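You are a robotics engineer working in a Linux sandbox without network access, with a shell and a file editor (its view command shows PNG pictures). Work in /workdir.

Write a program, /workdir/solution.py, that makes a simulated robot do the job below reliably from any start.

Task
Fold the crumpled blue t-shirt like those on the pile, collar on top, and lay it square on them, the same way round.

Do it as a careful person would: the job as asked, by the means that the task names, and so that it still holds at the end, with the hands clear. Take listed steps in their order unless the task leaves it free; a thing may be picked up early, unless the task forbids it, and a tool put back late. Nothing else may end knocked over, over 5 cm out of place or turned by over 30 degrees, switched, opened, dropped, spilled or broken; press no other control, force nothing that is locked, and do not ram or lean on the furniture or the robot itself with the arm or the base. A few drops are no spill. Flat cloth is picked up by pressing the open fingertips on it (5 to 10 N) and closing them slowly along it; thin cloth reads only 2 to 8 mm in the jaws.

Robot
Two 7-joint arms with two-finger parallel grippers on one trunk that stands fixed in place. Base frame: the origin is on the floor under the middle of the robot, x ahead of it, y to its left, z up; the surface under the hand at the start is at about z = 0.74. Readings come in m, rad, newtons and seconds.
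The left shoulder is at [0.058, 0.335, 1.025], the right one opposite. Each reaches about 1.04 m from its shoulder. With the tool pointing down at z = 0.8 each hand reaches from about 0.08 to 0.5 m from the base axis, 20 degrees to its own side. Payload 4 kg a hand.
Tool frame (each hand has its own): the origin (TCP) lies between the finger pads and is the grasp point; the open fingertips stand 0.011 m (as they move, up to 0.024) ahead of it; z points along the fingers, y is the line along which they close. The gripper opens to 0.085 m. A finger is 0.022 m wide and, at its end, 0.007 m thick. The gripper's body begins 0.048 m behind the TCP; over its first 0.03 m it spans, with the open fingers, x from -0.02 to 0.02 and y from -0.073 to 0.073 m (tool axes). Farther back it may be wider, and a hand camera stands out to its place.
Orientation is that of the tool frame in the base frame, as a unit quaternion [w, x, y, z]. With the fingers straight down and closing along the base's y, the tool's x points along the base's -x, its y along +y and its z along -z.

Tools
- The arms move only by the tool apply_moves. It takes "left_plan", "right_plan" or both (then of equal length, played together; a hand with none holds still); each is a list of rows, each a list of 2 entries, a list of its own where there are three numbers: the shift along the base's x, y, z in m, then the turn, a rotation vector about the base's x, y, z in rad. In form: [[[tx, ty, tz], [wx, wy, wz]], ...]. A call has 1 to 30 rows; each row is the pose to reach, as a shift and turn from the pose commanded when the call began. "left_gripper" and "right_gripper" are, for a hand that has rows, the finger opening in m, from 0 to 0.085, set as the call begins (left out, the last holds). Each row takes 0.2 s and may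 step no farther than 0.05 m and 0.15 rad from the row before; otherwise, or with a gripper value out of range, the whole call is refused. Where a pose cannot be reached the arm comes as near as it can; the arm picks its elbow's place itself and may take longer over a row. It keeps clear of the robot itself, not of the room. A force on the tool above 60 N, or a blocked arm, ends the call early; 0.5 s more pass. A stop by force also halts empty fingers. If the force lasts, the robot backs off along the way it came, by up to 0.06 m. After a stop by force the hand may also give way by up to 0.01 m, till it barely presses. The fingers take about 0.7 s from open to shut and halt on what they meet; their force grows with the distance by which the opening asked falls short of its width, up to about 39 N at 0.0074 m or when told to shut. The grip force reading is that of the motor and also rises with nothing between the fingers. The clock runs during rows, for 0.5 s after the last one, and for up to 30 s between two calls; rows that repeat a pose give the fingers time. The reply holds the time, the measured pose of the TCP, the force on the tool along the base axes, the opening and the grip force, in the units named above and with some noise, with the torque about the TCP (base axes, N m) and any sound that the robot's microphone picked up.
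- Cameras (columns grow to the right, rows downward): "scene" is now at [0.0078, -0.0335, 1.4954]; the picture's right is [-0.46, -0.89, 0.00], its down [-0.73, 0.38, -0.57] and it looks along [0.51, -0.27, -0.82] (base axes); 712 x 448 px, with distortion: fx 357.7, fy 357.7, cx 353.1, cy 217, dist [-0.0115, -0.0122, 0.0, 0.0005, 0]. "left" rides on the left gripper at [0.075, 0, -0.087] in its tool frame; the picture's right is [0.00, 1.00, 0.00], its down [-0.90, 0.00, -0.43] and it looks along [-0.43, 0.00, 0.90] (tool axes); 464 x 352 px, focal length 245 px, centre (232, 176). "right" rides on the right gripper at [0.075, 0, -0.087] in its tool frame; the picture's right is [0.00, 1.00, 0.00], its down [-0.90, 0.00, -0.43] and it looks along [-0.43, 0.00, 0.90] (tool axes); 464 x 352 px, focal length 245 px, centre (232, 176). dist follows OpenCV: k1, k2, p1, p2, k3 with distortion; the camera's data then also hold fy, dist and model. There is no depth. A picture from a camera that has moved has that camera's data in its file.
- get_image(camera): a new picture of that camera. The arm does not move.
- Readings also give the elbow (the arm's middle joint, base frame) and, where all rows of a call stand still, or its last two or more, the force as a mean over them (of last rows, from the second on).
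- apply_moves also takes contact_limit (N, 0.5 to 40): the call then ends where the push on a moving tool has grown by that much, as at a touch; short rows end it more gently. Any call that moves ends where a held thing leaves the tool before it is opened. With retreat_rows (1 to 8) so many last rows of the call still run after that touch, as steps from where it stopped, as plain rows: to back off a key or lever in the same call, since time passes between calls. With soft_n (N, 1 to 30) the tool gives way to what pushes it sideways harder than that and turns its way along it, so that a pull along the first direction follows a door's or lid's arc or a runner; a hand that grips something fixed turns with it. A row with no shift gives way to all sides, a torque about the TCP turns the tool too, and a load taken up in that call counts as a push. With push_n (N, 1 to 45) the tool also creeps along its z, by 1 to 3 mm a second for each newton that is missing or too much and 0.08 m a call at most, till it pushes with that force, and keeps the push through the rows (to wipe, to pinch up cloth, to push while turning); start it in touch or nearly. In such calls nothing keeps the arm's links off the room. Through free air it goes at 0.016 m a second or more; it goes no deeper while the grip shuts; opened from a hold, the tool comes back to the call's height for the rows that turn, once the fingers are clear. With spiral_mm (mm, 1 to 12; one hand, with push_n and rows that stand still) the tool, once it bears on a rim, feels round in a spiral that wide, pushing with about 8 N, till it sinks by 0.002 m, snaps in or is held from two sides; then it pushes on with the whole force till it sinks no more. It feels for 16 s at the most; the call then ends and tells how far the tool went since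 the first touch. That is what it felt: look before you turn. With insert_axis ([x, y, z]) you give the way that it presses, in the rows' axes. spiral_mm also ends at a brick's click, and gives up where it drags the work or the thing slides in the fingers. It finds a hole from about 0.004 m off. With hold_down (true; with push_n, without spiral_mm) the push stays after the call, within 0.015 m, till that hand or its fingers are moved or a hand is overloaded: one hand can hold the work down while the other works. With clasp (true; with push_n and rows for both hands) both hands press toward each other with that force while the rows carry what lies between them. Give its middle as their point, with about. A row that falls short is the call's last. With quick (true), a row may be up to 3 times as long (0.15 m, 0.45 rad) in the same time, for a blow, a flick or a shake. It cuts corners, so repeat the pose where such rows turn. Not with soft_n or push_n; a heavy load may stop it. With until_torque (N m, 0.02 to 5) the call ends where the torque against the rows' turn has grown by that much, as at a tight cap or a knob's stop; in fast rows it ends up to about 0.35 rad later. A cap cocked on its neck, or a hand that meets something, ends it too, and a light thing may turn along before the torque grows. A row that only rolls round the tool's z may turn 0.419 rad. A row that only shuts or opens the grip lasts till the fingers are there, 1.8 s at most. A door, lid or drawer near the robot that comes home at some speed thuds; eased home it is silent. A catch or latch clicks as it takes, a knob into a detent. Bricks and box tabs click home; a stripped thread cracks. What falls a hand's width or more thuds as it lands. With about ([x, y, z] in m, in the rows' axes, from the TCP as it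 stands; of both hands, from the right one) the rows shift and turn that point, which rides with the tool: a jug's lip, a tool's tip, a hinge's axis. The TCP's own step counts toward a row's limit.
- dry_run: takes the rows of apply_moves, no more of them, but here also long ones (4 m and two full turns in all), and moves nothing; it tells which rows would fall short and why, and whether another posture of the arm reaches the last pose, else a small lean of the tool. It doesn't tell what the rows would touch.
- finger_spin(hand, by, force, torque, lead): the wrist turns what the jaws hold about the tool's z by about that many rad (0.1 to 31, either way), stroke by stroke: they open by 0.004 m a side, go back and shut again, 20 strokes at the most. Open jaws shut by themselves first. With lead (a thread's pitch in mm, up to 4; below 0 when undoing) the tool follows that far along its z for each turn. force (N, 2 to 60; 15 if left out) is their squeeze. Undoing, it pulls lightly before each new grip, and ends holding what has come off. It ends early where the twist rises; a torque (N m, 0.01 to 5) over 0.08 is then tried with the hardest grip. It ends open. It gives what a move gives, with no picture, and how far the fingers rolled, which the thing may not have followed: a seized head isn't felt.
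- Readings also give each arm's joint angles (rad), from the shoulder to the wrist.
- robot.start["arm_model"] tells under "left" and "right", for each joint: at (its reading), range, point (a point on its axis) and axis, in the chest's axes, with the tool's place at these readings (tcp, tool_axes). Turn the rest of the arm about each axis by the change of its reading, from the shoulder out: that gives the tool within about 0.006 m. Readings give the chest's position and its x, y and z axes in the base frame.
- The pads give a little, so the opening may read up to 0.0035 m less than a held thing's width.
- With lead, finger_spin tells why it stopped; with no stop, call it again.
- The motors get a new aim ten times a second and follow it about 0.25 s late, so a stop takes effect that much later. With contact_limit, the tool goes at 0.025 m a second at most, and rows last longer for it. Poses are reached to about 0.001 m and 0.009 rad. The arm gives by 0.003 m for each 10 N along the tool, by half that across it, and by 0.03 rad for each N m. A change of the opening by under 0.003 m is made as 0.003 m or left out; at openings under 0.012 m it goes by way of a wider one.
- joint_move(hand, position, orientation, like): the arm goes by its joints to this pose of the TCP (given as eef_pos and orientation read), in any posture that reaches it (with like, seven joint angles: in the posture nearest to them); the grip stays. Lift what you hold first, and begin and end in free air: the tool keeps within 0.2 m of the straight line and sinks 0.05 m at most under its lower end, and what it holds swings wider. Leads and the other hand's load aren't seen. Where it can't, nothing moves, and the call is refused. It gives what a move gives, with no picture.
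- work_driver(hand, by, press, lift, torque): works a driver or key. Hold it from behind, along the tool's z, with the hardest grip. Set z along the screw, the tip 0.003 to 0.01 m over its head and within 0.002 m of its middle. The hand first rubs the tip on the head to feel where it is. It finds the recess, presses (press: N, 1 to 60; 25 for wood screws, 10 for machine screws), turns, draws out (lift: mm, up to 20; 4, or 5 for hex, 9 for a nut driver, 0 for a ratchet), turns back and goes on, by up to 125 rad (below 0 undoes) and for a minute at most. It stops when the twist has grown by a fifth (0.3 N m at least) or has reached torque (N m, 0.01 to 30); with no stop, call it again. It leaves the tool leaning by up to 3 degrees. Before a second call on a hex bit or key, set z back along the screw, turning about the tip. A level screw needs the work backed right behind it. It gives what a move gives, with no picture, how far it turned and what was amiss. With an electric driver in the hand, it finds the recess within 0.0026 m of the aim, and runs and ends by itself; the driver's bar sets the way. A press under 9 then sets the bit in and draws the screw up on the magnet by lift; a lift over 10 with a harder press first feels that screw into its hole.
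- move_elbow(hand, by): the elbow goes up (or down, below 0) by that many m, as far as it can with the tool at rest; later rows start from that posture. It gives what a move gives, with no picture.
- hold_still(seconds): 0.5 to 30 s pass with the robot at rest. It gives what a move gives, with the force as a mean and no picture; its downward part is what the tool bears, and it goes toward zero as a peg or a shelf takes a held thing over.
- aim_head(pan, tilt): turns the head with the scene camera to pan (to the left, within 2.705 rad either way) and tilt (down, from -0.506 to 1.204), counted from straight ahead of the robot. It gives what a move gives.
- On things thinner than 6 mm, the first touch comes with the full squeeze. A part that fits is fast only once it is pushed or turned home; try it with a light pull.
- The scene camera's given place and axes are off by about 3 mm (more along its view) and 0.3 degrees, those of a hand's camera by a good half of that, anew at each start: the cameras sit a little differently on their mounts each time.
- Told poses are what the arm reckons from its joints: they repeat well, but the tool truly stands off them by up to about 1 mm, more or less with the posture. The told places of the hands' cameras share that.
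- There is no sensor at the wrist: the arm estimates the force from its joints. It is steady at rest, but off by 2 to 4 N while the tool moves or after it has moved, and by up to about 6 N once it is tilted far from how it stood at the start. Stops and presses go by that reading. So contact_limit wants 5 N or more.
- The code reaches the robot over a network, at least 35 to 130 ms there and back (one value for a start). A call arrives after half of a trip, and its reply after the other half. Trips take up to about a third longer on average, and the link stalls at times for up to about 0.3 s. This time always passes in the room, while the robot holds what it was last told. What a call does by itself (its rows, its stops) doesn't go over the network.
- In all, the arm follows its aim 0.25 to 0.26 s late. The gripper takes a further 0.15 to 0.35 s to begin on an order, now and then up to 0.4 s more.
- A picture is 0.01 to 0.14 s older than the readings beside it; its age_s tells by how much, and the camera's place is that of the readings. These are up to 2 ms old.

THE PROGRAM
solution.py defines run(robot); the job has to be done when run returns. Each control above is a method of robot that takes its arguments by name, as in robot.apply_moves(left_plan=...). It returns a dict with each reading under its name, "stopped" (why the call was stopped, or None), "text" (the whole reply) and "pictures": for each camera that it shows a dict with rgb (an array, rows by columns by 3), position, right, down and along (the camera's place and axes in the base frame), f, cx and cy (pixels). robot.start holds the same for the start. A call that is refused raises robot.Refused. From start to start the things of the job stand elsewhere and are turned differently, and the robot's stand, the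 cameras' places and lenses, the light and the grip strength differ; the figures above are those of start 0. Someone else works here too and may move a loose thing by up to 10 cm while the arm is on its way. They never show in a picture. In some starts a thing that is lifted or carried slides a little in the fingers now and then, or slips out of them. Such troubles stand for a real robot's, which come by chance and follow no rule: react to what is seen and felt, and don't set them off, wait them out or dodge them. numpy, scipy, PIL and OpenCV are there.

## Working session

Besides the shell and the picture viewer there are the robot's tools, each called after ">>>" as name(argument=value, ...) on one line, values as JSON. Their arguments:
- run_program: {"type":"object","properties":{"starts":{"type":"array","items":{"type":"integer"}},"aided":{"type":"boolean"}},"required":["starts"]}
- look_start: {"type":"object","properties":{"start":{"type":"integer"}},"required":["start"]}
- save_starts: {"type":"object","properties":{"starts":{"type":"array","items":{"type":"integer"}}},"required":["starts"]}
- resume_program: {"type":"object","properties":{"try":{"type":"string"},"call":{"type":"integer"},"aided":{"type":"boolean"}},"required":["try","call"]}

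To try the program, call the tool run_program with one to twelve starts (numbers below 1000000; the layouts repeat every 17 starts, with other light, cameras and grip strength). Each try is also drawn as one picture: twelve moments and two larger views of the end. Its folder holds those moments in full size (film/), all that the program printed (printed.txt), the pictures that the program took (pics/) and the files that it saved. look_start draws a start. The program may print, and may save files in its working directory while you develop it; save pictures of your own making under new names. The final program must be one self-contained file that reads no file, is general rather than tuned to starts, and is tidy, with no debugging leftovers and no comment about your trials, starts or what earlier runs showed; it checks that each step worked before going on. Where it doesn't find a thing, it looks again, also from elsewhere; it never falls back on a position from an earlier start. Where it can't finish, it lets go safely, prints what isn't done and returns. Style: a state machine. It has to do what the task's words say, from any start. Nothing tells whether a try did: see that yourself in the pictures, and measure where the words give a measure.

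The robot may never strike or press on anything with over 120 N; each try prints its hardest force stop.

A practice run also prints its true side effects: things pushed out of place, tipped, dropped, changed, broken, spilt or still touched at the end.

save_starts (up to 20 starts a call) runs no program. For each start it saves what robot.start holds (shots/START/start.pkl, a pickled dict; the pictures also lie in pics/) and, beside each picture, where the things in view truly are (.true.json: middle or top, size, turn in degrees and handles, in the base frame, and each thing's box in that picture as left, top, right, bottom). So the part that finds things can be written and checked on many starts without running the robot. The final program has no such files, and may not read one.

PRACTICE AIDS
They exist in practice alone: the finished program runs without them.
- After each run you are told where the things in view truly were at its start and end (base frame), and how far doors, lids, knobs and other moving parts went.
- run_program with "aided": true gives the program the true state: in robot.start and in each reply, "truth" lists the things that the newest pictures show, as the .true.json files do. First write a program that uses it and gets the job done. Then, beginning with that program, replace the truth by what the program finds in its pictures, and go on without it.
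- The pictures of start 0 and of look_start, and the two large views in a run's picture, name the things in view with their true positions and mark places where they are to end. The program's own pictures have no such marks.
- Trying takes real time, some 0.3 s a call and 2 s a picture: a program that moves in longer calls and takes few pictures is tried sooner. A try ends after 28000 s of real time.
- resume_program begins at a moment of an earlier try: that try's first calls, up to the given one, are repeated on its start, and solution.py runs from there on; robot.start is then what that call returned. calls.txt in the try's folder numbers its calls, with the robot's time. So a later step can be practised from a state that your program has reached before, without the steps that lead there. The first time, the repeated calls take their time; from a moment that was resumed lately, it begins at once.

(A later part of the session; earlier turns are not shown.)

```bash
cd /workdir; cat src/2_see.py; cat dev/t1.py; cat dev/util.py
```

```text
# ---------------------------------------------------------------- seeing

def project(camera, points):
    """Pixel columns and rows of points; far outside the picture for those that it cannot show."""
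    d = np.asarray(points, float) - camera["position"]
    depth = np.maximum(d @ camera["along"], 1e-3)
    x, y = d @ camera["right"] / depth, d @ camera["down"] / depth
    if camera.get("dist") is not None:
        k1, k2, p1, p2, k3 = camera["dist"]
        x, y = np.clip(x, -20, 20), np.clip(y, -20, 20)
        r2 = np.minimum(x * x + y * y, 2.5)
        gain = 1 + k1 * r2 + k2 * r2 ** 2 + k3 * r2 ** 3
        x, y = (x * gain + 2 * p1 * x * y + p2 * (r2 + 2 * x * x),
                y * gain + 2 * p2 * x * y + p1 * (r2 + 2 * y * y))
    return np.stack([camera["f"] * x + camera["cx"], camera.get("fy", camera["f"]) * y + camera["cy"]], -1)


def blueness(rgb):
    smooth = cv2.GaussianBlur(rgb.astype(np.float32), (0, 0), 0.7)
    red, blue = smooth[..., 0], smooth[..., 2]
    return (blue - red) / (blue + red + 10)


BLUE = 0.13


def disc(radius):
    return cv2.getStructuringElement(cv2.MORPH_ELLIPSE, (2 * radius + 1,) * 2)


def grown(mask, radius):
    return cv2.dilate(mask.astype(np.uint8), disc(radius)) > 0


def blobs(mask, least=1):
    """Connected parts of a mask, the largest first."""
    count, labels, stats, _ = cv2.connectedComponentsWithStats(mask.astype(np.uint8))
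    order = sorted(range(1, count), key=lambda i: -stats[i, cv2.CC_STAT_AREA])
    return [labels == i for i in order if stats[i, cv2.CC_STAT_AREA] >= least]


class View:
    """A picture laid out on a plane: where it shows cloth, where print, and where it tells nothing."""

    STEP = 0.0025

    def __init__(self, camera, hidden, low, high, place):
        self.low = np.array(low, float)
        a, b = np.meshgrid(*(np.arange(*span, self.STEP) for span in zip(low, high)), indexing="ij")
        pixels = project(camera, np.stack(np.broadcast_arrays(*place(a, b)), -1)).astype(np.float32)
        self.rgb = cv2.remap(camera["rgb"], pixels, None, cv2.INTER_LINEAR)
        self.known = cv2.remap((~hidden).astype(np.float32), pixels, None, cv2.INTER_LINEAR) > 0.99
        blue = cv2.remap(blueness(camera["rgb"]), pixels, None, cv2.INTER_LINEAR) > BLUE
        self.blue = (cv2.medianBlur(blue.astype(np.uint8), 3) > 0) & self.known
        self.cloth = binary_fill_holes(self.blue)

    def keep_largest(self):
        parts = blobs(self.cloth, 200)
        self.cloth = parts[0] if parts else np.zeros_like(self.cloth)
        return self

    def points(self, mask):
        return np.argwhere(mask) * self.STEP + self.low

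    def area(self, mask):
        return np.count_nonzero(mask) * self.STEP ** 2

    def polygon(self, corners):
        cells = (np.asarray(corners) - self.low)[:, ::-1] / self.STEP
        mask = np.zeros(self.cloth.shape, np.uint8)
        return cv2.fillPoly(mask, [np.round(cells * 8).astype(np.int32)], 1, shift=3) > 0

    def edge(self):
        """Points of the cloth's outline, without those where something hides it."""
        return self.points(self.cloth & grown(~self.cloth, 1) & ~grown(~self.known, 2))

    def printed(self):
        """The bright print within the cloth."""
        plain = self.blue & self.cloth
        if not plain.any():
            return plain
        return self.cloth & self.known & ~self.blue & (self.rgb[..., 0] > 1.6 * np.median(self.rgb[plain][:, 0]))


def find_table(view):
    """Near, far, right and left edge of the table top: the strongest straight borders round the cloth."""
    light = np.log(cv2.GaussianBlur(view.rgb.astype(np.float32), (0, 0), 1.2) + 10)
    usable = ~grown(view.cloth | ~view.known, 5)
    steps = [np.minimum(np.abs(np.gradient(light, axis=i)).sum(2), 0.12) * usable for i in (0, 1)]
    depth, width = (round(size / view.STEP) for size in TABLE_SIZE)
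    across, along = np.cumsum(steps[0], 1), np.cumsum(steps[1], 0)
    across, along = across[:, width:] - across[:, :-width], along[depth:] - along[:-depth]
    score = across[depth:] + across[:-depth] + along[:, width:] + along[:, :-width]
    total = cv2.integral(view.cloth.astype(np.uint8))[:-1, :-1]
    covered = total[depth:, width:] - total[:-depth, width:] - total[depth:, :-width] + total[:-depth, :-width]
    score[covered < 0.9 * covered.max()] = 0
    near, right = view.low + view.STEP * np.array(np.unravel_index(score.argmax(), score.shape))
    return near, near + TABLE_SIZE[0], right, right + TABLE_SIZE[1]


TABLE_SIZE = (0.70, 1.20)


def fit_box(edge, guess, tolerance=0.004):
    """The rectangle that most of an outline follows."""
    def misfit(p):
        return np.r_[Box(p[:2], p[2], p[3:]).beyond(edge), 0.05 * (p[3:] - guess.size)]

    p = np.r_[guess.origin, guess.angle, guess.size]
    for scale in (3 * tolerance, tolerance):
        p = least_squares(misfit, p, loss="cauchy", f_scale=scale, x_scale=[1, 1, 5, 1, 1]).x
    return Box(p[:2], p[2], p[3:])


def bounding_box(points, angle):
    """The smallest rectangle round points, headed as nearly along the angle as it can be."""
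    turn = rad(cv2.minAreaRect(points.astype(np.float32) * 1000)[2])
    frame = Frame([0, 0], angle + wrap(turn - angle, np.pi / 2))
    own = frame.into(points)
    return Box(frame.out((own.min(0) + own.max(0)) / 2), frame.angle, np.ptp(own, axis=0))


def find_prints(view):
    """Frames of the whole prints in view: at the round badge, headed from the lettering to the collar."""
    printed = view.printed()
    found = []
    for part in blobs(printed, 0.003 / view.STEP ** 2):
        badge = view.points(part)
        spread = np.sqrt(np.linalg.eigvalsh(np.cov(badge.T)))
        letters = view.points(printed & ~part) - badge.mean(0)
        letters = letters[np.linalg.norm(letters, axis=1) < 5 * spread[1]]
        if spread[0] > 0.7 * spread[1] and len(letters) > 0.1 * len(badge):
            across = np.linalg.eigh(np.cov(letters.T))[1][:, 0]
            found.append(Frame(badge.mean(0), heading(-across * np.sign(across @ letters.mean(0)))))
    return found


def outline_distance_map(step=0.002, low=(-0.8, -0.45), cells=800):
    """A function that gives how far points lie inside the flat shirt's outline."""
    inside = np.zeros((cells, cells), np.uint8)
    cv2.fillPoly(inside, [np.round((OUTLINE - low)[:, ::-1] / step).astype(np.int32)], 1)
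    depth = step * (cv2.distanceTransform(inside, cv2.DIST_L2, 5) - cv2.distanceTransform(1 - inside, cv2.DIST_L2, 5))
    return lambda points: map_coordinates(depth, np.moveaxis((points - low) / step, -1, 0), order=1, mode="nearest")


depth_in_shirt = outline_distance_map()


def fit_shirt(view, angles):
    """Lay the flat shirt's outline on the cloth. Returns its frame and the length of outline that agrees."""
    edge = view.edge()
    if len(edge) < 50:
        return Frame(view.low, angles[0]), 0.0
    coarse, reach = 4, 48
    step, middle = coarse * view.STEP, np.array([0, LENGTH / 2])

    def shrunk(image):
        small = cv2.blur(image.astype(np.float32), (coarse + 1,) * 2)[::coarse, ::coarse]
        return np.pad(small, 2 * reach)

    cloth, signed = shrunk(view.cloth), shrunk((2.0 * view.cloth - 1) * view.known)
    cells = np.moveaxis(np.mgrid[-reach:reach + 1, -reach:reach + 1], 0, -1) * step
    best = (-np.inf, None)
    for angle in angles:
        depth = depth_in_shirt(Frame([0, 0], angle).into(cells) + middle)
        border = (depth / 0.015 * np.exp(-np.abs(depth) / 0.015)).astype(np.float32)
        score = (cv2.matchTemplate(signed, border, cv2.TM_CCORR)
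                 + 0.3 * cv2.matchTemplate(cloth, (depth > 0).astype(np.float32), cv2.TM_CCORR))
        if score.max() > best[0]:
            at = view.low + step * (np.array(np.unravel_index(score.argmax(), score.shape)) - reach)
            best = (score.max(), Frame(Frame(at, angle).out(-middle), angle))
    frame = refine_shirt(edge, best[1])
    return frame, view.STEP * np.count_nonzero(np.abs(depth_in_shirt(frame.into(edge))) < 0.012)


def refine_shirt(edge, frame):
    p = least_squares(lambda p: depth_in_shirt(Frame(p[:2], p[2]).into(edge)), np.r_[frame.origin, frame.angle],
                      loss="cauchy", f_scale=0.006, x_scale=[1, 1, 3], diff_step=1e-3).x
    return Frame(p[:2], p[2])


from util import *
import glob,time
exec(open('../src/1_head.py').read()+open('../src/2_see.py').read())
def draw(v,polys=[],pts=[]):
    im=v.rgb.copy(); im[~v.known]//=2
    im[v.cloth&grown(~v.cloth,1)]=(0,255,0); 
    for P in polys: cv2.polylines(im,[np.round((np.asarray(P)-v.low)[:,::-1]/v.STEP).astype(np.int32)],True,(255,0,0),1)
    for p in pts: cv2.circle(im,tuple(np.round((p[:2]-v.low)[::-1]/v.STEP).astype(int).tolist()),3,(255,0,255),-1)
    return im[::-1,::-1].copy()
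if __name__=='__main__':
  ims=[]
  for d in sorted(glob.glob('../runs/004*')):
    c=loadpic(sorted(glob.glob(d+'/pics/*scene.png'))[1]); i=int(d.split('start')[1])
    v=View(c,np.zeros(c['rgb'].shape[:2],bool),(0.1,-1.25),(1.25,0.95),lambda a,b:(a,b,0.74))
    T=find_table(v); bl=blueness(c['rgb']); 
    v=View(c,np.zeros(c['rgb'].shape[:2],bool),(T[0]-.05,T[2]-.05),(T[1],T[3]+.05),lambda a,b:(a,b,0.772))
    pr=find_prints(v); polys=[]
    for f in pr:
        g=Box(f.out([0,0.03]),f.angle,[0.28,0.34]); e=v.edge(); b=fit_box(e[np.abs(g.beyond(e))<0.04],g); polys.append(b.corners())
        tr=[t for t in json.load(open(f'../shots/{i}/pics/000_right.true.json'))['things']+json.load(open(f'../shots/{i}/pics/000_scene.true.json'))['things'] if 'folded' in t['name'] and t['centre'][2]>0.76][0]
        F=Frame(tr['centre'][:2],rad(tr['yaw']+90))
        print(i,np.round(T,3),'blue',np.percentile(bl[bl>0.13],[10,50]).round(2),'n(.08-.13)',((bl>.08)&(bl<.13)).sum(),'print',F.into(f.origin).round(3),np.degrees(f.angle-F.angle).round(1),'box',F.into(b.origin).round(3),np.degrees(b.angle-F.angle).round(1),b.size.round(3))
    ims.append(draw(v,polys))
  ims=ims[5:6]+ims[7:8]+ims[10:12]
  d='../runs/004_start6/pics/'
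  for f in ['045','065','085']:
    c=loadpic(d+f+'_scene'); v=View(c,np.zeros(c['rgb'].shape[:2],bool),(0.2,-0.15),(1,0.75),lambda a,b:(a,b,0.743)).keep_largest()
    t=time.time(); F,s=fit_shirt(v,rad(np.arange(0,360,8))); print(f,s,time.time()-t); ims.append(draw(v,[F.out(OUTLINE)]))
  c=loadpic(d+'037_scene'); v=View(c,np.zeros(c['rgb'].shape[:2],bool),(0.75,-0.15),(1.4,0.75),lambda a,b:(0.5,b,a)).keep_largest()
  for A in (np.arange(-160,-100,6),np.arange(100,160,6)):
    F,s=fit_shirt(v,rad(A)); print(s,np.degrees(F.angle)); ims.append(draw(v,[F.out(OUTLINE)]))
  save('/tmp/t.png',sheet(ims,3))
import numpy as np, cv2, pickle, json
def project(cam, P):
    P=np.asarray(P,float); d=P-np.asarray(cam['position'])
    z=d@np.asarray(cam['along']); z=np.where(z>1e-3,z,np.nan)
    x=d@np.asarray(cam['right'])/z; y=d@np.asarray(cam['down'])/z
    if cam.get('dist') is not None:
        k1,k2,p1,p2,k3=cam['dist']; r2=x*x+y*y
        r2=np.where(r2<2.5,r2,np.nan)
        s=1+k1*r2+k2*r2**2+k3*r2**3
        x,y=x*s+2*p1*x*y+p2*(r2+2*x*x), y*s+p1*(r2+2*y*y)+2*p2*x*y
    return np.stack([cam['f']*x+cam['cx'],cam.get('fy',cam['f'])*y+cam['cy']],-1)
def top(cam,z=0.74,res=0.003,x0=1.25,y0=0.9,x1=0.0,y1=-1.2):
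    xs=np.arange(x0,x1,-res); ys=np.arange(y0,y1,-res)
    X,Y=np.meshgrid(xs,ys,indexing='ij')
    uv=np.nan_to_num(project(cam,np.stack([X,Y,X*0+z],-1)),nan=-10).astype(np.float32)
    return cv2.remap(cam['rgb'],uv[...,0],uv[...,1],cv2.INTER_LINEAR)
def grid(im,res=0.003,x0=1.25,y0=0.9):
    im=im.copy()
    for x in np.arange(0,1.3,0.1):
        r=int(round((x0-x)/res)); 
        for y in np.arange(-1.2,1.0,0.1):
            c=int(round((y0-y)/res)); cv2.circle(im,(c,r),1,(255,0,0),-1)
        cv2.putText(im,f'{x:.1f}',(0,r),0,0.4,(255,255,0),1)
    for y in np.arange(-1.2,1.0,0.2):
        c=int(round((y0-y)/res)); cv2.putText(im,f'{y:.1f}',(c-10,12),0,0.4,(255,255,0),1)
    return im
def start(i): return pickle.load(open(f'/workdir/shots/{i}/start.pkl','rb'))
def loadpic(p):
    p=p.replace('.png','')
    c=json.load(open(p+'.json')); c={k:(np.array(v) if isinstance(v,list) else v) for k,v in c.items()}
    c['rgb']=cv2.imread(p+'.png')[...,::-1].copy(); return c
def save(p,im): cv2.imwrite(p,im[...,::-1] if im.ndim==3 else im)
def sheet(ims,n):
    h=max(i.shape[0] for i in ims); w=max(i.shape[1] for i in ims)
    ims=[np.pad(i if i.ndim==3 else np.dstack([i]*3),((0,h-i.shape[0]),(0,w-i.shape[1]),(0,0))) for i in ims]
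    while len(ims)%n: ims.append(ims[0]*0)
    return np.vstack([np.hstack(ims[k:k+n]) for k in range(0,len(ims),n)])
def tv(cam,x0,x1,y0,y1,res=0.0015,z=0.743,g=True):
    im=top(cam,z,res,x1,y1,x0,y0).copy()
    if g:
        for x in np.arange(np.ceil(x0*10),x1*10)/10:
            for y in np.arange(np.ceil(y0*10),y1*10)/10:
                cv2.circle(im,(int(round((y1-y)/res)),int(round((x1-x)/res))),1,(255,0,0),-1)
                cv2.putText(im,f'{y:.1f}',(int((y1-y)/res)-10,10),0,0.35,(255,255,0),1)
            cv2.putText(im,f'{x:.1f}',(0,int((x1-x)/res)+4),0,0.35,(255,255,0),1)
    return im
```

```bash
cd /workdir; cat dev/lib0.py dev/kin.py dev/e3.py
```

```text
import time
import numpy as np, cv2
from scipy.spatial.transform import Rotation as Rot, Slerp
HANDS=('left','right')
DOWN=Rot.from_quat([0,1,0,0])
def down(yaw=0.): return Rot.from_euler('z',yaw)*DOWN
def frame(z,y):
    z=np.array(z,float); z/=np.linalg.norm(z); y=np.array(y,float); y-=z*(y@z); y/=np.linalg.norm(y)
    return Rot.from_matrix(np.c_[np.cross(y,z),y,z])
class Bot:
    def __init__(s,robot):
        s.r=robot; s.last=robot.start; s.t0=time.time(); s.truth=robot.start.get('truth'); s.n=0
    def call(s,name,**kw):
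        t=time.time(); r=getattr(s.r,name)(**kw); s.n+=1
        if 'left_eef_pos' in r: s.last=r
        if r.get('truth'): s.truth=r['truth']
        L=s.last
        print(f"#{s.n} {name} real {time.time()-t:.1f} t={L['time_s']} stop={r.get('stopped')} "+' | '.join(f"{L[h+'_eef_pos']} F{L[h+'_force']} w{L[h+'_width']} g{L[h+'_grip_force']}" for h in HANDS),flush=True)
        return r
    def pos(s,h): return np.array(s.last[h+'_eef_pos'])
    def rot(s,h): return Rot.from_quat(s.last[h+'_orientation'],scalar_first=True)
    def move(s,grip={},step=0.045,turn=0.13,hold=0,**kw):
        paths={h:kw.pop(h) for h in HANDS if h in kw}
        paths={h:(p if isinstance(p,list) else [p]) for h,p in paths.items()}
        cur={h:(s.pos(h),s.rot(h)) for h in paths}; rows={h:[] for h in paths}
        for k in range(max(map(len,paths.values()))):
            nxt={}
            for h,p in paths.items():
                P,R=p[min(k,len(p)-1)]
                nxt[h]=(cur[h][0] if P is None else np.array(P,float),cur[h][1] if R is None else R)
            n=max(1,*[int(np.ceil(max(np.linalg.norm(nxt[h][0]-cur[h][0])/step,(nxt[h][1]*cur[h][1].inv()).magnitude()/turn))) for h in paths])
            for h in paths:
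                w=(nxt[h][1]*cur[h][1].inv()).as_rotvec()
                for i in range(1,n+1): rows[h].append((cur[h][0]+(nxt[h][0]-cur[h][0])*i/n,Rot.from_rotvec(w*i/n)*cur[h][1]))
            cur=nxt
        for h in paths: rows[h]+=[rows[h][-1]]*hold
        return s.play(rows,grip,**kw)
    def play(s,rows,grip={},**kw):
        n=len(next(iter(rows.values())))
        for a in range(0,n,30):
            args=dict(kw)
            for h in rows:
                p0,r0=s.pos(h),s.rot(h)
                args[h+'_plan']=[[(p-p0).tolist(),(r*r0.inv()).as_rotvec().tolist()] for p,r in rows[h][a:a+30]]
                if h in grip and a==0: args[h+'_gripper']=grip[h]
            r=s.call('apply_moves',**args)
            if r['stopped']: break
        return r
    def grip(s,n=4,**kw):
        g={h:kw.pop(h) for h in HANDS if h in kw}
        for h in g: kw[h+'_plan']=[[[0,0,0],[0,0,0]]]*n; kw[h+'_gripper']=g[h]
        return s.call('apply_moves',**kw)
    def pic(s,c='scene'):
        r=s.call('get_image',camera=c)
        if r.get('truth'): print('   ',s.shirt())
        return r['pictures'][c]
    def shirt(s):
        t=s.truth['things'] if isinstance(s.truth,dict) else s.truth
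        return next((x for x in t if 'work' in x['name']),None)
import numpy as np
from scipy.spatial.transform import Rotation as Rot
def rodr(a,t):
    K=np.array([[0,-a[2],a[1]],[a[2],0,-a[0]],[-a[1],a[0],0]]); return np.eye(3)+np.sin(t)*K+(1-np.cos(t))*K@K
class Arm:
    def __init__(s,start,h):
        m=start['arm_model'][h]; C=np.array(start['chest axes']).T; c=np.array(start['chest position'])
        s.q0=np.array(m['at']); s.lim=np.array(m['range']); s.P=np.array(m['point'])@C.T+c; s.A=np.array(m['axis'])@C.T
        s.A/=np.linalg.norm(s.A,axis=1)[:,None]
        s.tcp=C@np.array(m['tcp'])+c; s.R=C@np.array(m['tool_axes']).T
    def fk(s,q):
        R=np.eye(3); t=np.zeros(3); P=[];A=[]
        for i in range(7):
            P.append(R@s.P[i]+t); A.append(R@s.A[i])
            Ri=rodr(s.A[i],q[i]-s.q0[i]); t=t+R@(s.P[i]-Ri@s.P[i]); R=R@Ri
        return R@s.tcp+t,R@s.R,np.array(P),np.array(A)
    def ik(s,q,p,R,it=30):
        q=np.array(q,float)
        for _ in range(it):
            x,Rx,P,A=s.fk(q); e=np.r_[p-x,0.3*Rot.from_matrix(R@Rx.T).as_rotvec()]
            if np.linalg.norm(e)<3e-4: break
            J=np.r_[np.cross(A,x-P).T,0.3*A.T]; free=np.ones(7)
            for _ in range(3):
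                Jf=J*free; dq=Jf.T@np.linalg.solve(Jf@Jf.T+4e-4*np.eye(6),e)
                bad=((q<=s.lim[:,0]+1e-6)&(dq<0))|((q>=s.lim[:,1]-1e-6)&(dq>0))
                if not bad.any(): break
                free[bad]=0
            q=np.clip(q+dq*min(1,0.3/max(1e-9,abs(dq).max())),*s.lim.T)
        return q,np.linalg.norm(e)
    def follow(s,q,poses,n=20):
        worst=0
        for p1,R1 in poses:
            p0,R0,_,_=s.fk(q); R0=Rot.from_matrix(R0); w=(R1*R0.inv()).as_rotvec()
            for i in range(1,n+1):
                q,e=s.ik(q,p0+(np.array(p1)-p0)*i/n,(Rot.from_rotvec(w*i/n)*R0).as_matrix()); worst=max(worst,e)
        return q,worst
SIDE={'left':1,'right':-1}; OTHER={'left':'right','right':'left'}
TABLES={(0.508,-0.066):(0,0.344,0.546),(0.431,-0.024):(1,0.194,0.594),(0.596,0.064):(2,0.401,0.6),(0.56,-0.129):(3,0.398,0.495),(0.458,-0.447):(4,0.254,0.15),(0.393,0.118):(5,0.251,0.651),(0.493,-0.332):(6,0.302,0.207),(0.372,-0.434):(7,0.239,0.198),(0.425,-0.253):(8,0.302,0.309),(0.407,-0.006):(9,0.242,0.561),(0.536,-0.19):(10,0.338,0.351),(0.336,-0.244):(11,0.191,0.396)}
rad=np.radians
def shoulder(h): return np.array([0.058,0.335*SIDE[h],1.025])
def apr(a,p,r): return Rot.from_euler('z',a)*Rot.from_euler('y',-p-np.pi/2)*down(np.pi)*Rot.from_euler('z',r)
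PIT=rad(np.arange(-90,70,.5))
def steepest(h,v):
    d=v[:3]-shoulder(h); z=np.c_[np.cos(PIT)*np.cos(v[3]),np.cos(PIT)*np.sin(v[3]),np.sin(PIT)]
    w=d-0.31*z; r=np.linalg.norm(w,axis=1); u=w/r[:,None]; up=[0,0,1]-u*u[:,2:]; up/=np.linalg.norm(up,axis=1)[:,None]
    cb=np.clip((r*r+0.314**2-0.421**2)/(2*r*0.314),-1,1); fore=u*cb[:,None]-up*np.sqrt(1-cb*cb)[:,None]
    rmax=max(np.interp(v[2],[0.85,1.1],[0.70,0.65]),r.min()+0.012)
    bad=np.maximum(r-rmax,0)+np.maximum(min(0.38,r[0])-r,0)+0.3*np.maximum(np.cos(1.85)-(fore*z).sum(1),0)
    return PIT[(100*bad+abs(PIT-v[4])).argmin()]
def nat(h,p,yaw=None):
    p=np.array(p,float); d=p-shoulder(h); a=np.arctan2(d[1],d[0])
    return np.r_[p,a,-np.pi/2,0 if yaw is None else a-yaw]
def real(h,v): return v[:3],apr(v[3],steepest(h,v),v[5])
CUR={}
def sweep(b,grip={},step=0.045,turn=0.13,**kw):
    paths={h:kw.pop(h) for h in HANDS if h in kw}; paths={h:(p if isinstance(p,list) else [p]) for h,p in paths.items()}
    n=max(map(len,paths.values())); W={h:np.array([np.r_[b.pos(h),CUR[h][3:]]]+p+[p[-1]]*(n-len(p))) for h,p in paths.items()}
    ts=np.linspace(0,n,10*n+1); D={}; cost=np.full(len(ts)-1,1e-6)
    for h in W:
        V=np.stack([np.interp(ts,range(n+1),c) for c in W[h].T],1); R=Rot.concatenate([b.rot(h)]+[real(h,v)[1] for v in V[1:]]); D[h]=(V[:,:3],R)
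        cost=np.maximum(cost,np.maximum(np.linalg.norm(np.diff(V[:,:3],axis=0),axis=1)/step,(R[1:]*R[:-1].inv()).magnitude()/turn)); CUR[h]=W[h][-1]
    s=np.r_[0,np.cumsum(cost)]; at=np.linspace(0,s[-1],int(np.ceil(s[-1]))+1)[1:]
    rows={h:list(zip(np.stack([np.interp(at,s,c) for c in D[h][0].T],1),Slerp(s,D[h][1])(at))) for h in W}
    r=b.play(rows,grip,**kw)
    for h in W:
        if np.linalg.norm(b.pos(h)-W[h][-1][:3])>0.02: print('SHORT',h,W[h][-1],'\n',r['text'])
    return r
def project(cam,P):
    d=P-cam['position']; z=np.maximum(d@cam['along'],1e-3); x=d@cam['right']/z; y=d@cam['down']/z
    if cam.get('dist') is not None:
        k1,k2,p1,p2,k3=cam['dist']; r2=np.minimum(x*x+y*y,2.5); s=1+k1*r2+k2*r2**2
        x,y=x*s+p2*(r2+2*x*x), y*s+2*p2*x*y
    return cam['f']*x+cam['cx'],cam['f']*y+cam['cy']
def blue(rgb):
    f=cv2.GaussianBlur(rgb,(0,0),0.7).astype(np.float32); return (f[...,2]-f[...,0])/(f[...,2]+f[...,0]+10)>0.13
def find_tip(b,h,H):
    g=np.stack(np.meshgrid(np.arange(-.14,.14,.005)+H[0],np.arange(-.14,.14,.005)+H[1],np.arange(0.80,1.25,.005),indexing='ij'),-1).reshape(-1,3)
    for c in ('scene',h):
        cam=b.pic(c); m=blue(cam['rgb']); u,v=np.round(project(cam,g)).astype(int)
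        ok=(u>=0)&(v>=0)&(u<m.shape[1])&(v<m.shape[0]); g,u,v=g[ok],u[ok],v[ok]; g=g[m[v,u]]
    if len(g)==0: raise SystemExit('no tip')
    zs=np.unique(g[:,2].round(3)); gaps=np.nonzero(np.diff(zs)>0.012)[0]
    z0=zs[gaps[-1]+1] if len(gaps) else zs[0]
    q=g[(g[:,2]>z0+0.01)&(g[:,2]<z0+0.04)]
    tip=np.r_[q[:,:2].mean(0),z0]; print('TIP',tip,np.ptp(q[:,:2],axis=0))
    return tip
def run(robot):
    b=Bot(robot); print('wall',time.time())
    sh=b.shirt(); c=np.array(sh['centre']); k,x0,yl=TABLES[tuple(sh['centre'][:2])]
    arms={h:Arm(robot.start,h) for h in HANDS}
    PQ=np.array([0,-0.15,0,1.35,0,1.0,np.pi/2]); park={}
    for h in HANDS:
        best=None
        for j7 in rad([0,90,-90]):
            q=PQ.copy(); q[6]=j7; p,R,_,_=arms[h].fk(q)
            if best is None or R[2,0]>best[2][2,0]: best=(q,p,R)
        q,p,R=best; park[h]=(p,Rot.from_matrix(R),q); print('park',q,p,R[:,2])
    def gopark():
        for h in HANDS:
            p,R,q=park[h]; CUR[h]=np.r_[p,0,-0.63,0]
            try: r=b.call('joint_move',hand=h,position=p.tolist(),orientation=R.as_quat(scalar_first=True).tolist(),like=q.tolist()); print(r[h+'_joint angles'])
            except robot.Refused as e: print('REFUSED',e)
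    def go(**kw): return sweep(b,**kw)
    Q=dict(quick=True,step=0.08,turn=0.24)
    gopark()
    b.call('aim_head',pan=float(np.arctan2(yl-0.45,x0+0.35))*0.6,tilt=0.93); b.pic(); b.pic('left'); b.pic('right')
    yp=yl-0.79
    H=np.array([0.54,np.clip(0,yp+0.3,yl-0.28)])
    p=np.array([x0+0.15,min(yl-0.1,0.5),0.79])
    go(left=nat('left',p),grip={'left':0.04}); go(left=nat('left',p-[0,0,0.05]),contact_limit=7); b.call('hold_still',seconds=0.5)
    go(left=nat('left',p+[0,0,0.15]),grip={'left':0.085})
    def low(h,p,roll=1.): return np.r_[p,-SIDE[h]*rad(80),rad(-35),-SIDE[h]*np.pi*roll]
    def ready(h): return low(h,np.r_[H+[-0.05,SIDE[h]*0.15],0.87])
    def side(h,z):
        v=nat(h,np.r_[H+[0,SIDE[h]*0.18],z]); v[4]=rad(-35); v[5]=-SIDE[h]*np.pi/2; return v
    A,B='right','left'
    go(left=[side(B,1.0),side(B,1.1)])
    if k%3==0: p=c+[0,0.03,0.04]
    elif k%3==1: p=c+[0,0,0.008]
    else:
        q=np.array(sh['corners'][[0,3,2,1][k//3]]); d=(c-q)*[1,1,0]; p=q+d/np.linalg.norm(d)*0.025; p[2]=0.764
    yaw=None
    if k%3==2: yaw=(np.arctan2(d[1],d[0])+1.0)%np.pi-1.0
    go(right=nat(A,(p[0],p[1],0.93),yaw))
    go(right=nat(A,p,yaw)); b.grip(n=1,right=0.0)
    go(right=[nat(A,(p[0],p[1],0.95),yaw),nat(A,(*H,1.3)),nat(A,(*H,1.55))],left=[side(B,1.1),side(B,1.0),ready(B)],**Q)
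    for rnd in range(2):
        tip=find_tip(b,B,H); d=real(B,ready(B))[1].apply([0,0,1])*[1,1,0]
        go(**{B:[low(B,tip-0.09*d-[0,0,0.015]),low(B,tip-[0,0,0.015]),low(B,tip+[0,0,0.03])]}); b.grip(n=1,**{B:0.0}); b.pic(B)
        L=np.linalg.norm(b.pos(A)-b.pos(B)); print('LENGTH',L)
        if rnd==1: break
        go(**{A:side(A,1.25),B:side(B,1.4)},**Q); b.pic()
        go(**{A:[side(A,1.2),low(A,side(A,1.0)[:3]+[0,SIDE[A]*0.03,0],0.8),ready(A)],B:[side(B,1.6),nat(B,(*H,1.76)),nat(B,(*H,1.76))]},grip={A:0.085},**Q)
        A,B=B,A
    def nearest(h):
        return int(np.argmin(np.linalg.norm(np.array(b.shirt()['own_corners'])-b.pos(h),axis=1)))
    hem=min(HANDS,key=nearest); sl=OTHER[hem]; ih,isl=nearest(hem),nearest(sl); print('HOLD',hem,ih,isl)
    y={hem:yl-0.07 if hem=='left' else yp+0.1}; y[sl]=y[hem]+SIDE[sl]*(L-0.03)
    xs=max(x0+0.05,0.3)
    def mid(h):
        v=nat(h,(H[0],y[h]*0.7+H[1]*0.3,1.55 if h==A else 1.25)); v[5]=CUR[h][5]/2; return v
    go(**{h:[mid(h),nat(h,(0.5,y[h],1.4))] for h in HANDS},**Q)
    b.pic()
    ye={hem:y[hem],sl:float(np.clip(y[sl],yp+0.09,yl-0.03))}; xe=min(xs+0.54,0.88)
    go(**{h:[nat(h,(xs,y[h],1.32)),nat(h,(xs+0.36,y[h],1.0)),nat(h,(xe,ye[h],0.80))] for h in HANDS},quick=True,step=0.06,turn=0.2)
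    def release():
        b.grip(n=1,left=0.06,right=0.06)
        go(**{h:nat(h,b.pos(h)+[-0.02,0,0.16]) for h in HANDS})
        gopark(); b.pic(); b.pic('left'); b.pic('right')
    release()
    pairs=[[(ih,5-isl),(0,1)],[(2,3),(0,1)],[(ih,5-isl),(ih,5-isl)],[(ih,5-isl),(0,1)]][k%4]
    for pair in pairs:
        sh=b.shirt(); c=np.array(sh['centre']); pts=sorted([np.array(sh['own_corners'][i%4]) for i in pair],key=lambda p:-p[1]); print('PAIR',pair,pts)
        if min(p[2] for p in pts)<0.73: print('off table'); return
        P={};Y={}
        for h,q in zip(HANDS,pts):
            d=(c-q)*[1,1,0]; d/=np.linalg.norm(d); P[h]=np.r_[(q+0.03*d)[:2],0.763]
            s=P[h]-shoulder(h); a=np.arctan2(s[1],s[0])
            Y[h]=None if np.hypot(*s[:2])>0.69 else a+(np.arctan2(d[1],d[0])-a+np.pi/2)%np.pi-np.pi/2
        w=[0.04,0.06][k%2]
        for h in HANDS: P[h][2]-=0.003*(k%2)
        go(**{h:nat(h,P[h]+[0,0,0.07],Y[h]) for h in HANDS},grip={h:w for h in HANDS})
        if k<6:
            go(**{h:nat(h,P[h],Y[h]) for h in HANDS})
            b.grip(n=2,left=w,right=w,push_n=7)
            b.grip(n=1,left=0,right=0,push_n=7)
        else:
            go(**{h:[nat(h,P[h]+[0,0,0.004],Y[h]),nat(h,P[h]-[0,0,0.003],Y[h])] for h in HANDS})
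            b.grip(n=1,left=0,right=0)
        b.pic('left'); b.pic('right')
        sep,D={(0,1):(0.44,0.72),(2,3):(0.74,0.62)}.get(pair,(0.53,0.82))
        yc=yl-0.36; y={h:yc+SIDE[h]*sep/2 for h in HANDS}
        go(**{h:[nat(h,P[h]+[0,0,0.12],Y[h]),nat(h,(0.55,y[h],1.2)),nat(h,(0.55,y[h],0.8+D))] for h in HANDS},**Q)
        b.pic()
        xs=max(x0-0.08,0.3); xe=min(x0+0.64,0.92)
        z1=min(0.74+D,0.74+(xe-xs)-0.05)
        go(**{h:[nat(h,(xs,y[h],0.78+D)),nat(h,(xs,y[h],z1)),nat(h,(xs+0.4,y[h],z1-0.33)),nat(h,(xe,y[h],0.79))] for h in HANDS},quick=True,step=0.06,turn=0.2)
        release()
    print('wall',time.time())
```

```bash
cd /workdir/dev; cat mock0.py; python - <<'E'
import re
s=open('t1.py').read()
s=s.replace("t['centre'][2]>0.76][0]","t['centre'][2]>0.76]\n        if not tr: continue\n        tr=tr[0]")
open('t1.py','w').write(s)
E
python t1.py
```

```text
import sys; sys.path.insert(0,'/workdir/dev')
from util import start
from kin import *
import runpy
class Mock:
    class Refused(Exception): pass
    def __init__(s,i):
        import json
        s.start=start(i); s.start['truth']=json.load(open(f'/workdir/shots/{i}/pics/000_scene.true.json'))['things']
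        s.A={h:Arm(s.start,h) for h in('left','right')}; s.q={h:s.A[h].q0 for h in s.A}; s.t=0; s.n=0
    def rep(s):
        r=dict(s.start); r['time_s']=round(s.t,1); r['text']=str(s.q)
        for h in s.A:
            p,R,P,_=s.A[h].fk(s.q[h]); r[h+'_eef_pos']=p.round(4).tolist(); r[h+'_orientation']=Rot.from_matrix(R).as_quat(scalar_first=True); r[h+'_joint angles']=s.q[h].round(2)
        return r
    def joint_move(s,hand,like,**k): s.q[hand]=np.array(like); return s.rep()
    def aim_head(s,**k): return s.rep()
    hold_still=aim_head
    def get_image(s,camera): return s.rep()
    def apply_moves(s,**k):
        for h in s.A:
            if h+'_plan' in k:
                p0,R0,_,_=s.A[h].fk(s.q[h]); n=len(k[h+'_plan']); ymin=9
                for t,w in k[h+'_plan']:
                    q,e=s.A[h].ik(s.q[h],p0+t,Rot.from_rotvec(w).as_matrix()@R0)
                    if e>0.004: print('!!ERR',h,round(e,3),(p0+t).round(2),q.round(2))
                    if abs(q-s.q[h]).max()>0.6: print('!!FAST',h,(q-s.q[h]).round(2),(p0+t).round(2))
                    s.q[h]=q; P=s.A[h].fk(q)[2]
                    if h=='right' and P[3:,1].min()<s.wall+0.1: print('!!WALL',P[3].round(2),P[5].round(2),(p0+t).round(2))
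                    if P[3:,2].min()<0.88: print('!!LOW',h,P[3].round(2),P[5].round(2))
        s.t+=n*0.2+0.6
        return s.rep()
if __name__=='__main__':
  for i in map(int,sys.argv[1:]):
    print('!!START',i)
    g={}; exec(open('/workdir/solution.py').read(),g); m=Mock(i)
    k,x0,yl=g['TABLES'][tuple(m.start['truth'][0]['centre'][:2])]; m.wall=yl-1.22
    def tip(b,h,H):
        m.start['truth'][0]['own_corners']=[[x0+0.45,yl-0.68,0.741],[x0+0.1,yl-0.66,0.741],[x0+0.1,yl-0.45,0.741],[x0+0.45,yl-0.05,0.741]]
        return np.r_[H+[0.02,-0.02],0.98 if h=='left' else 0.87]
    g['find_tip']=tip; g['run'](m)
0 [ 0.332  1.032 -0.642  0.558] blue [0.18 0.23] n(.08-.13) 697 print [-0.01  -0.051] -1.1 box [-0.014 -0.03 ] -2.4 [0.271 0.338]
1 [ 0.192  0.892 -0.605  0.595] blue [0.18 0.23] n(.08-.13) 597 print [ 0.004 -0.045] -0.7 box [ 0.002 -0.023] -1.5 [0.271 0.337]
11 [ 0.298  0.997 -0.893  0.307] blue [0.15 0.19] n(.08-.13) 1051 print [-0.007 -0.039] 0.0 box [-0.013 -0.021] -1.4 [0.273 0.33 ]
12 [ 0.243  0.942 -0.64   0.56 ] blue [0.21 0.26] n(.08-.13) 516 print [-0.01  -0.042] 0.5 box [-0.012 -0.024] -0.5 [0.269 0.339]
14 [ 0.33   1.03  -0.847  0.353] blue [0.19 0.25] n(.08-.13) 474 print [-0.005 -0.05 ] -0.4 box [-0.007 -0.032] -1.2 [0.271 0.339]
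15 [ 0.4    1.1   -0.598  0.602] blue [0.19 0.25] n(.08-.13) 506 print [-0.002 -0.036] -0.1 box [-0.003 -0.019] -0.8 [0.27  0.341]
16 [ 0.195  0.895 -0.805  0.395] blue [0.16 0.21] n(.08-.13) 789 print [ 0.    -0.043] -0.1 box [-0.002 -0.022] -1.6 [0.271 0.336]
3 [ 0.402  1.102 -0.702  0.497] blue [0.18 0.24] n(.08-.13) 435 print [ 0.007 -0.032] -0.0 box [ 0.005 -0.018] -1.4 [0.272 0.345]
5 [ 0.252  0.952 -1.05   0.15 ] blue [0.16 0.19] n(.08-.13) 790 print [ 0.007 -0.038] -0.9 box [-0.002 -0.017] -2.2 [0.283 0.334]
6 [ 0.25   0.95  -0.548  0.652] blue [0.2  0.26] n(.08-.13) 747 print [ 0.    -0.037] -0.1 box [-0.    -0.016] -0.6 [0.27  0.342]
9 [ 0.238  0.938 -1.002  0.198] blue [0.19 0.25] n(.08-.13) 479 print [ 0.003 -0.048] 0.0 box [-0.008 -0.025] -1.8 [0.285 0.337]
045 0.9425 0.18227171897888184
065 1.48 0.15637874603271484
085 1.3625 0.1587073802947998
0.67 -134.02423368189983
0.34 162.13860329421703
```

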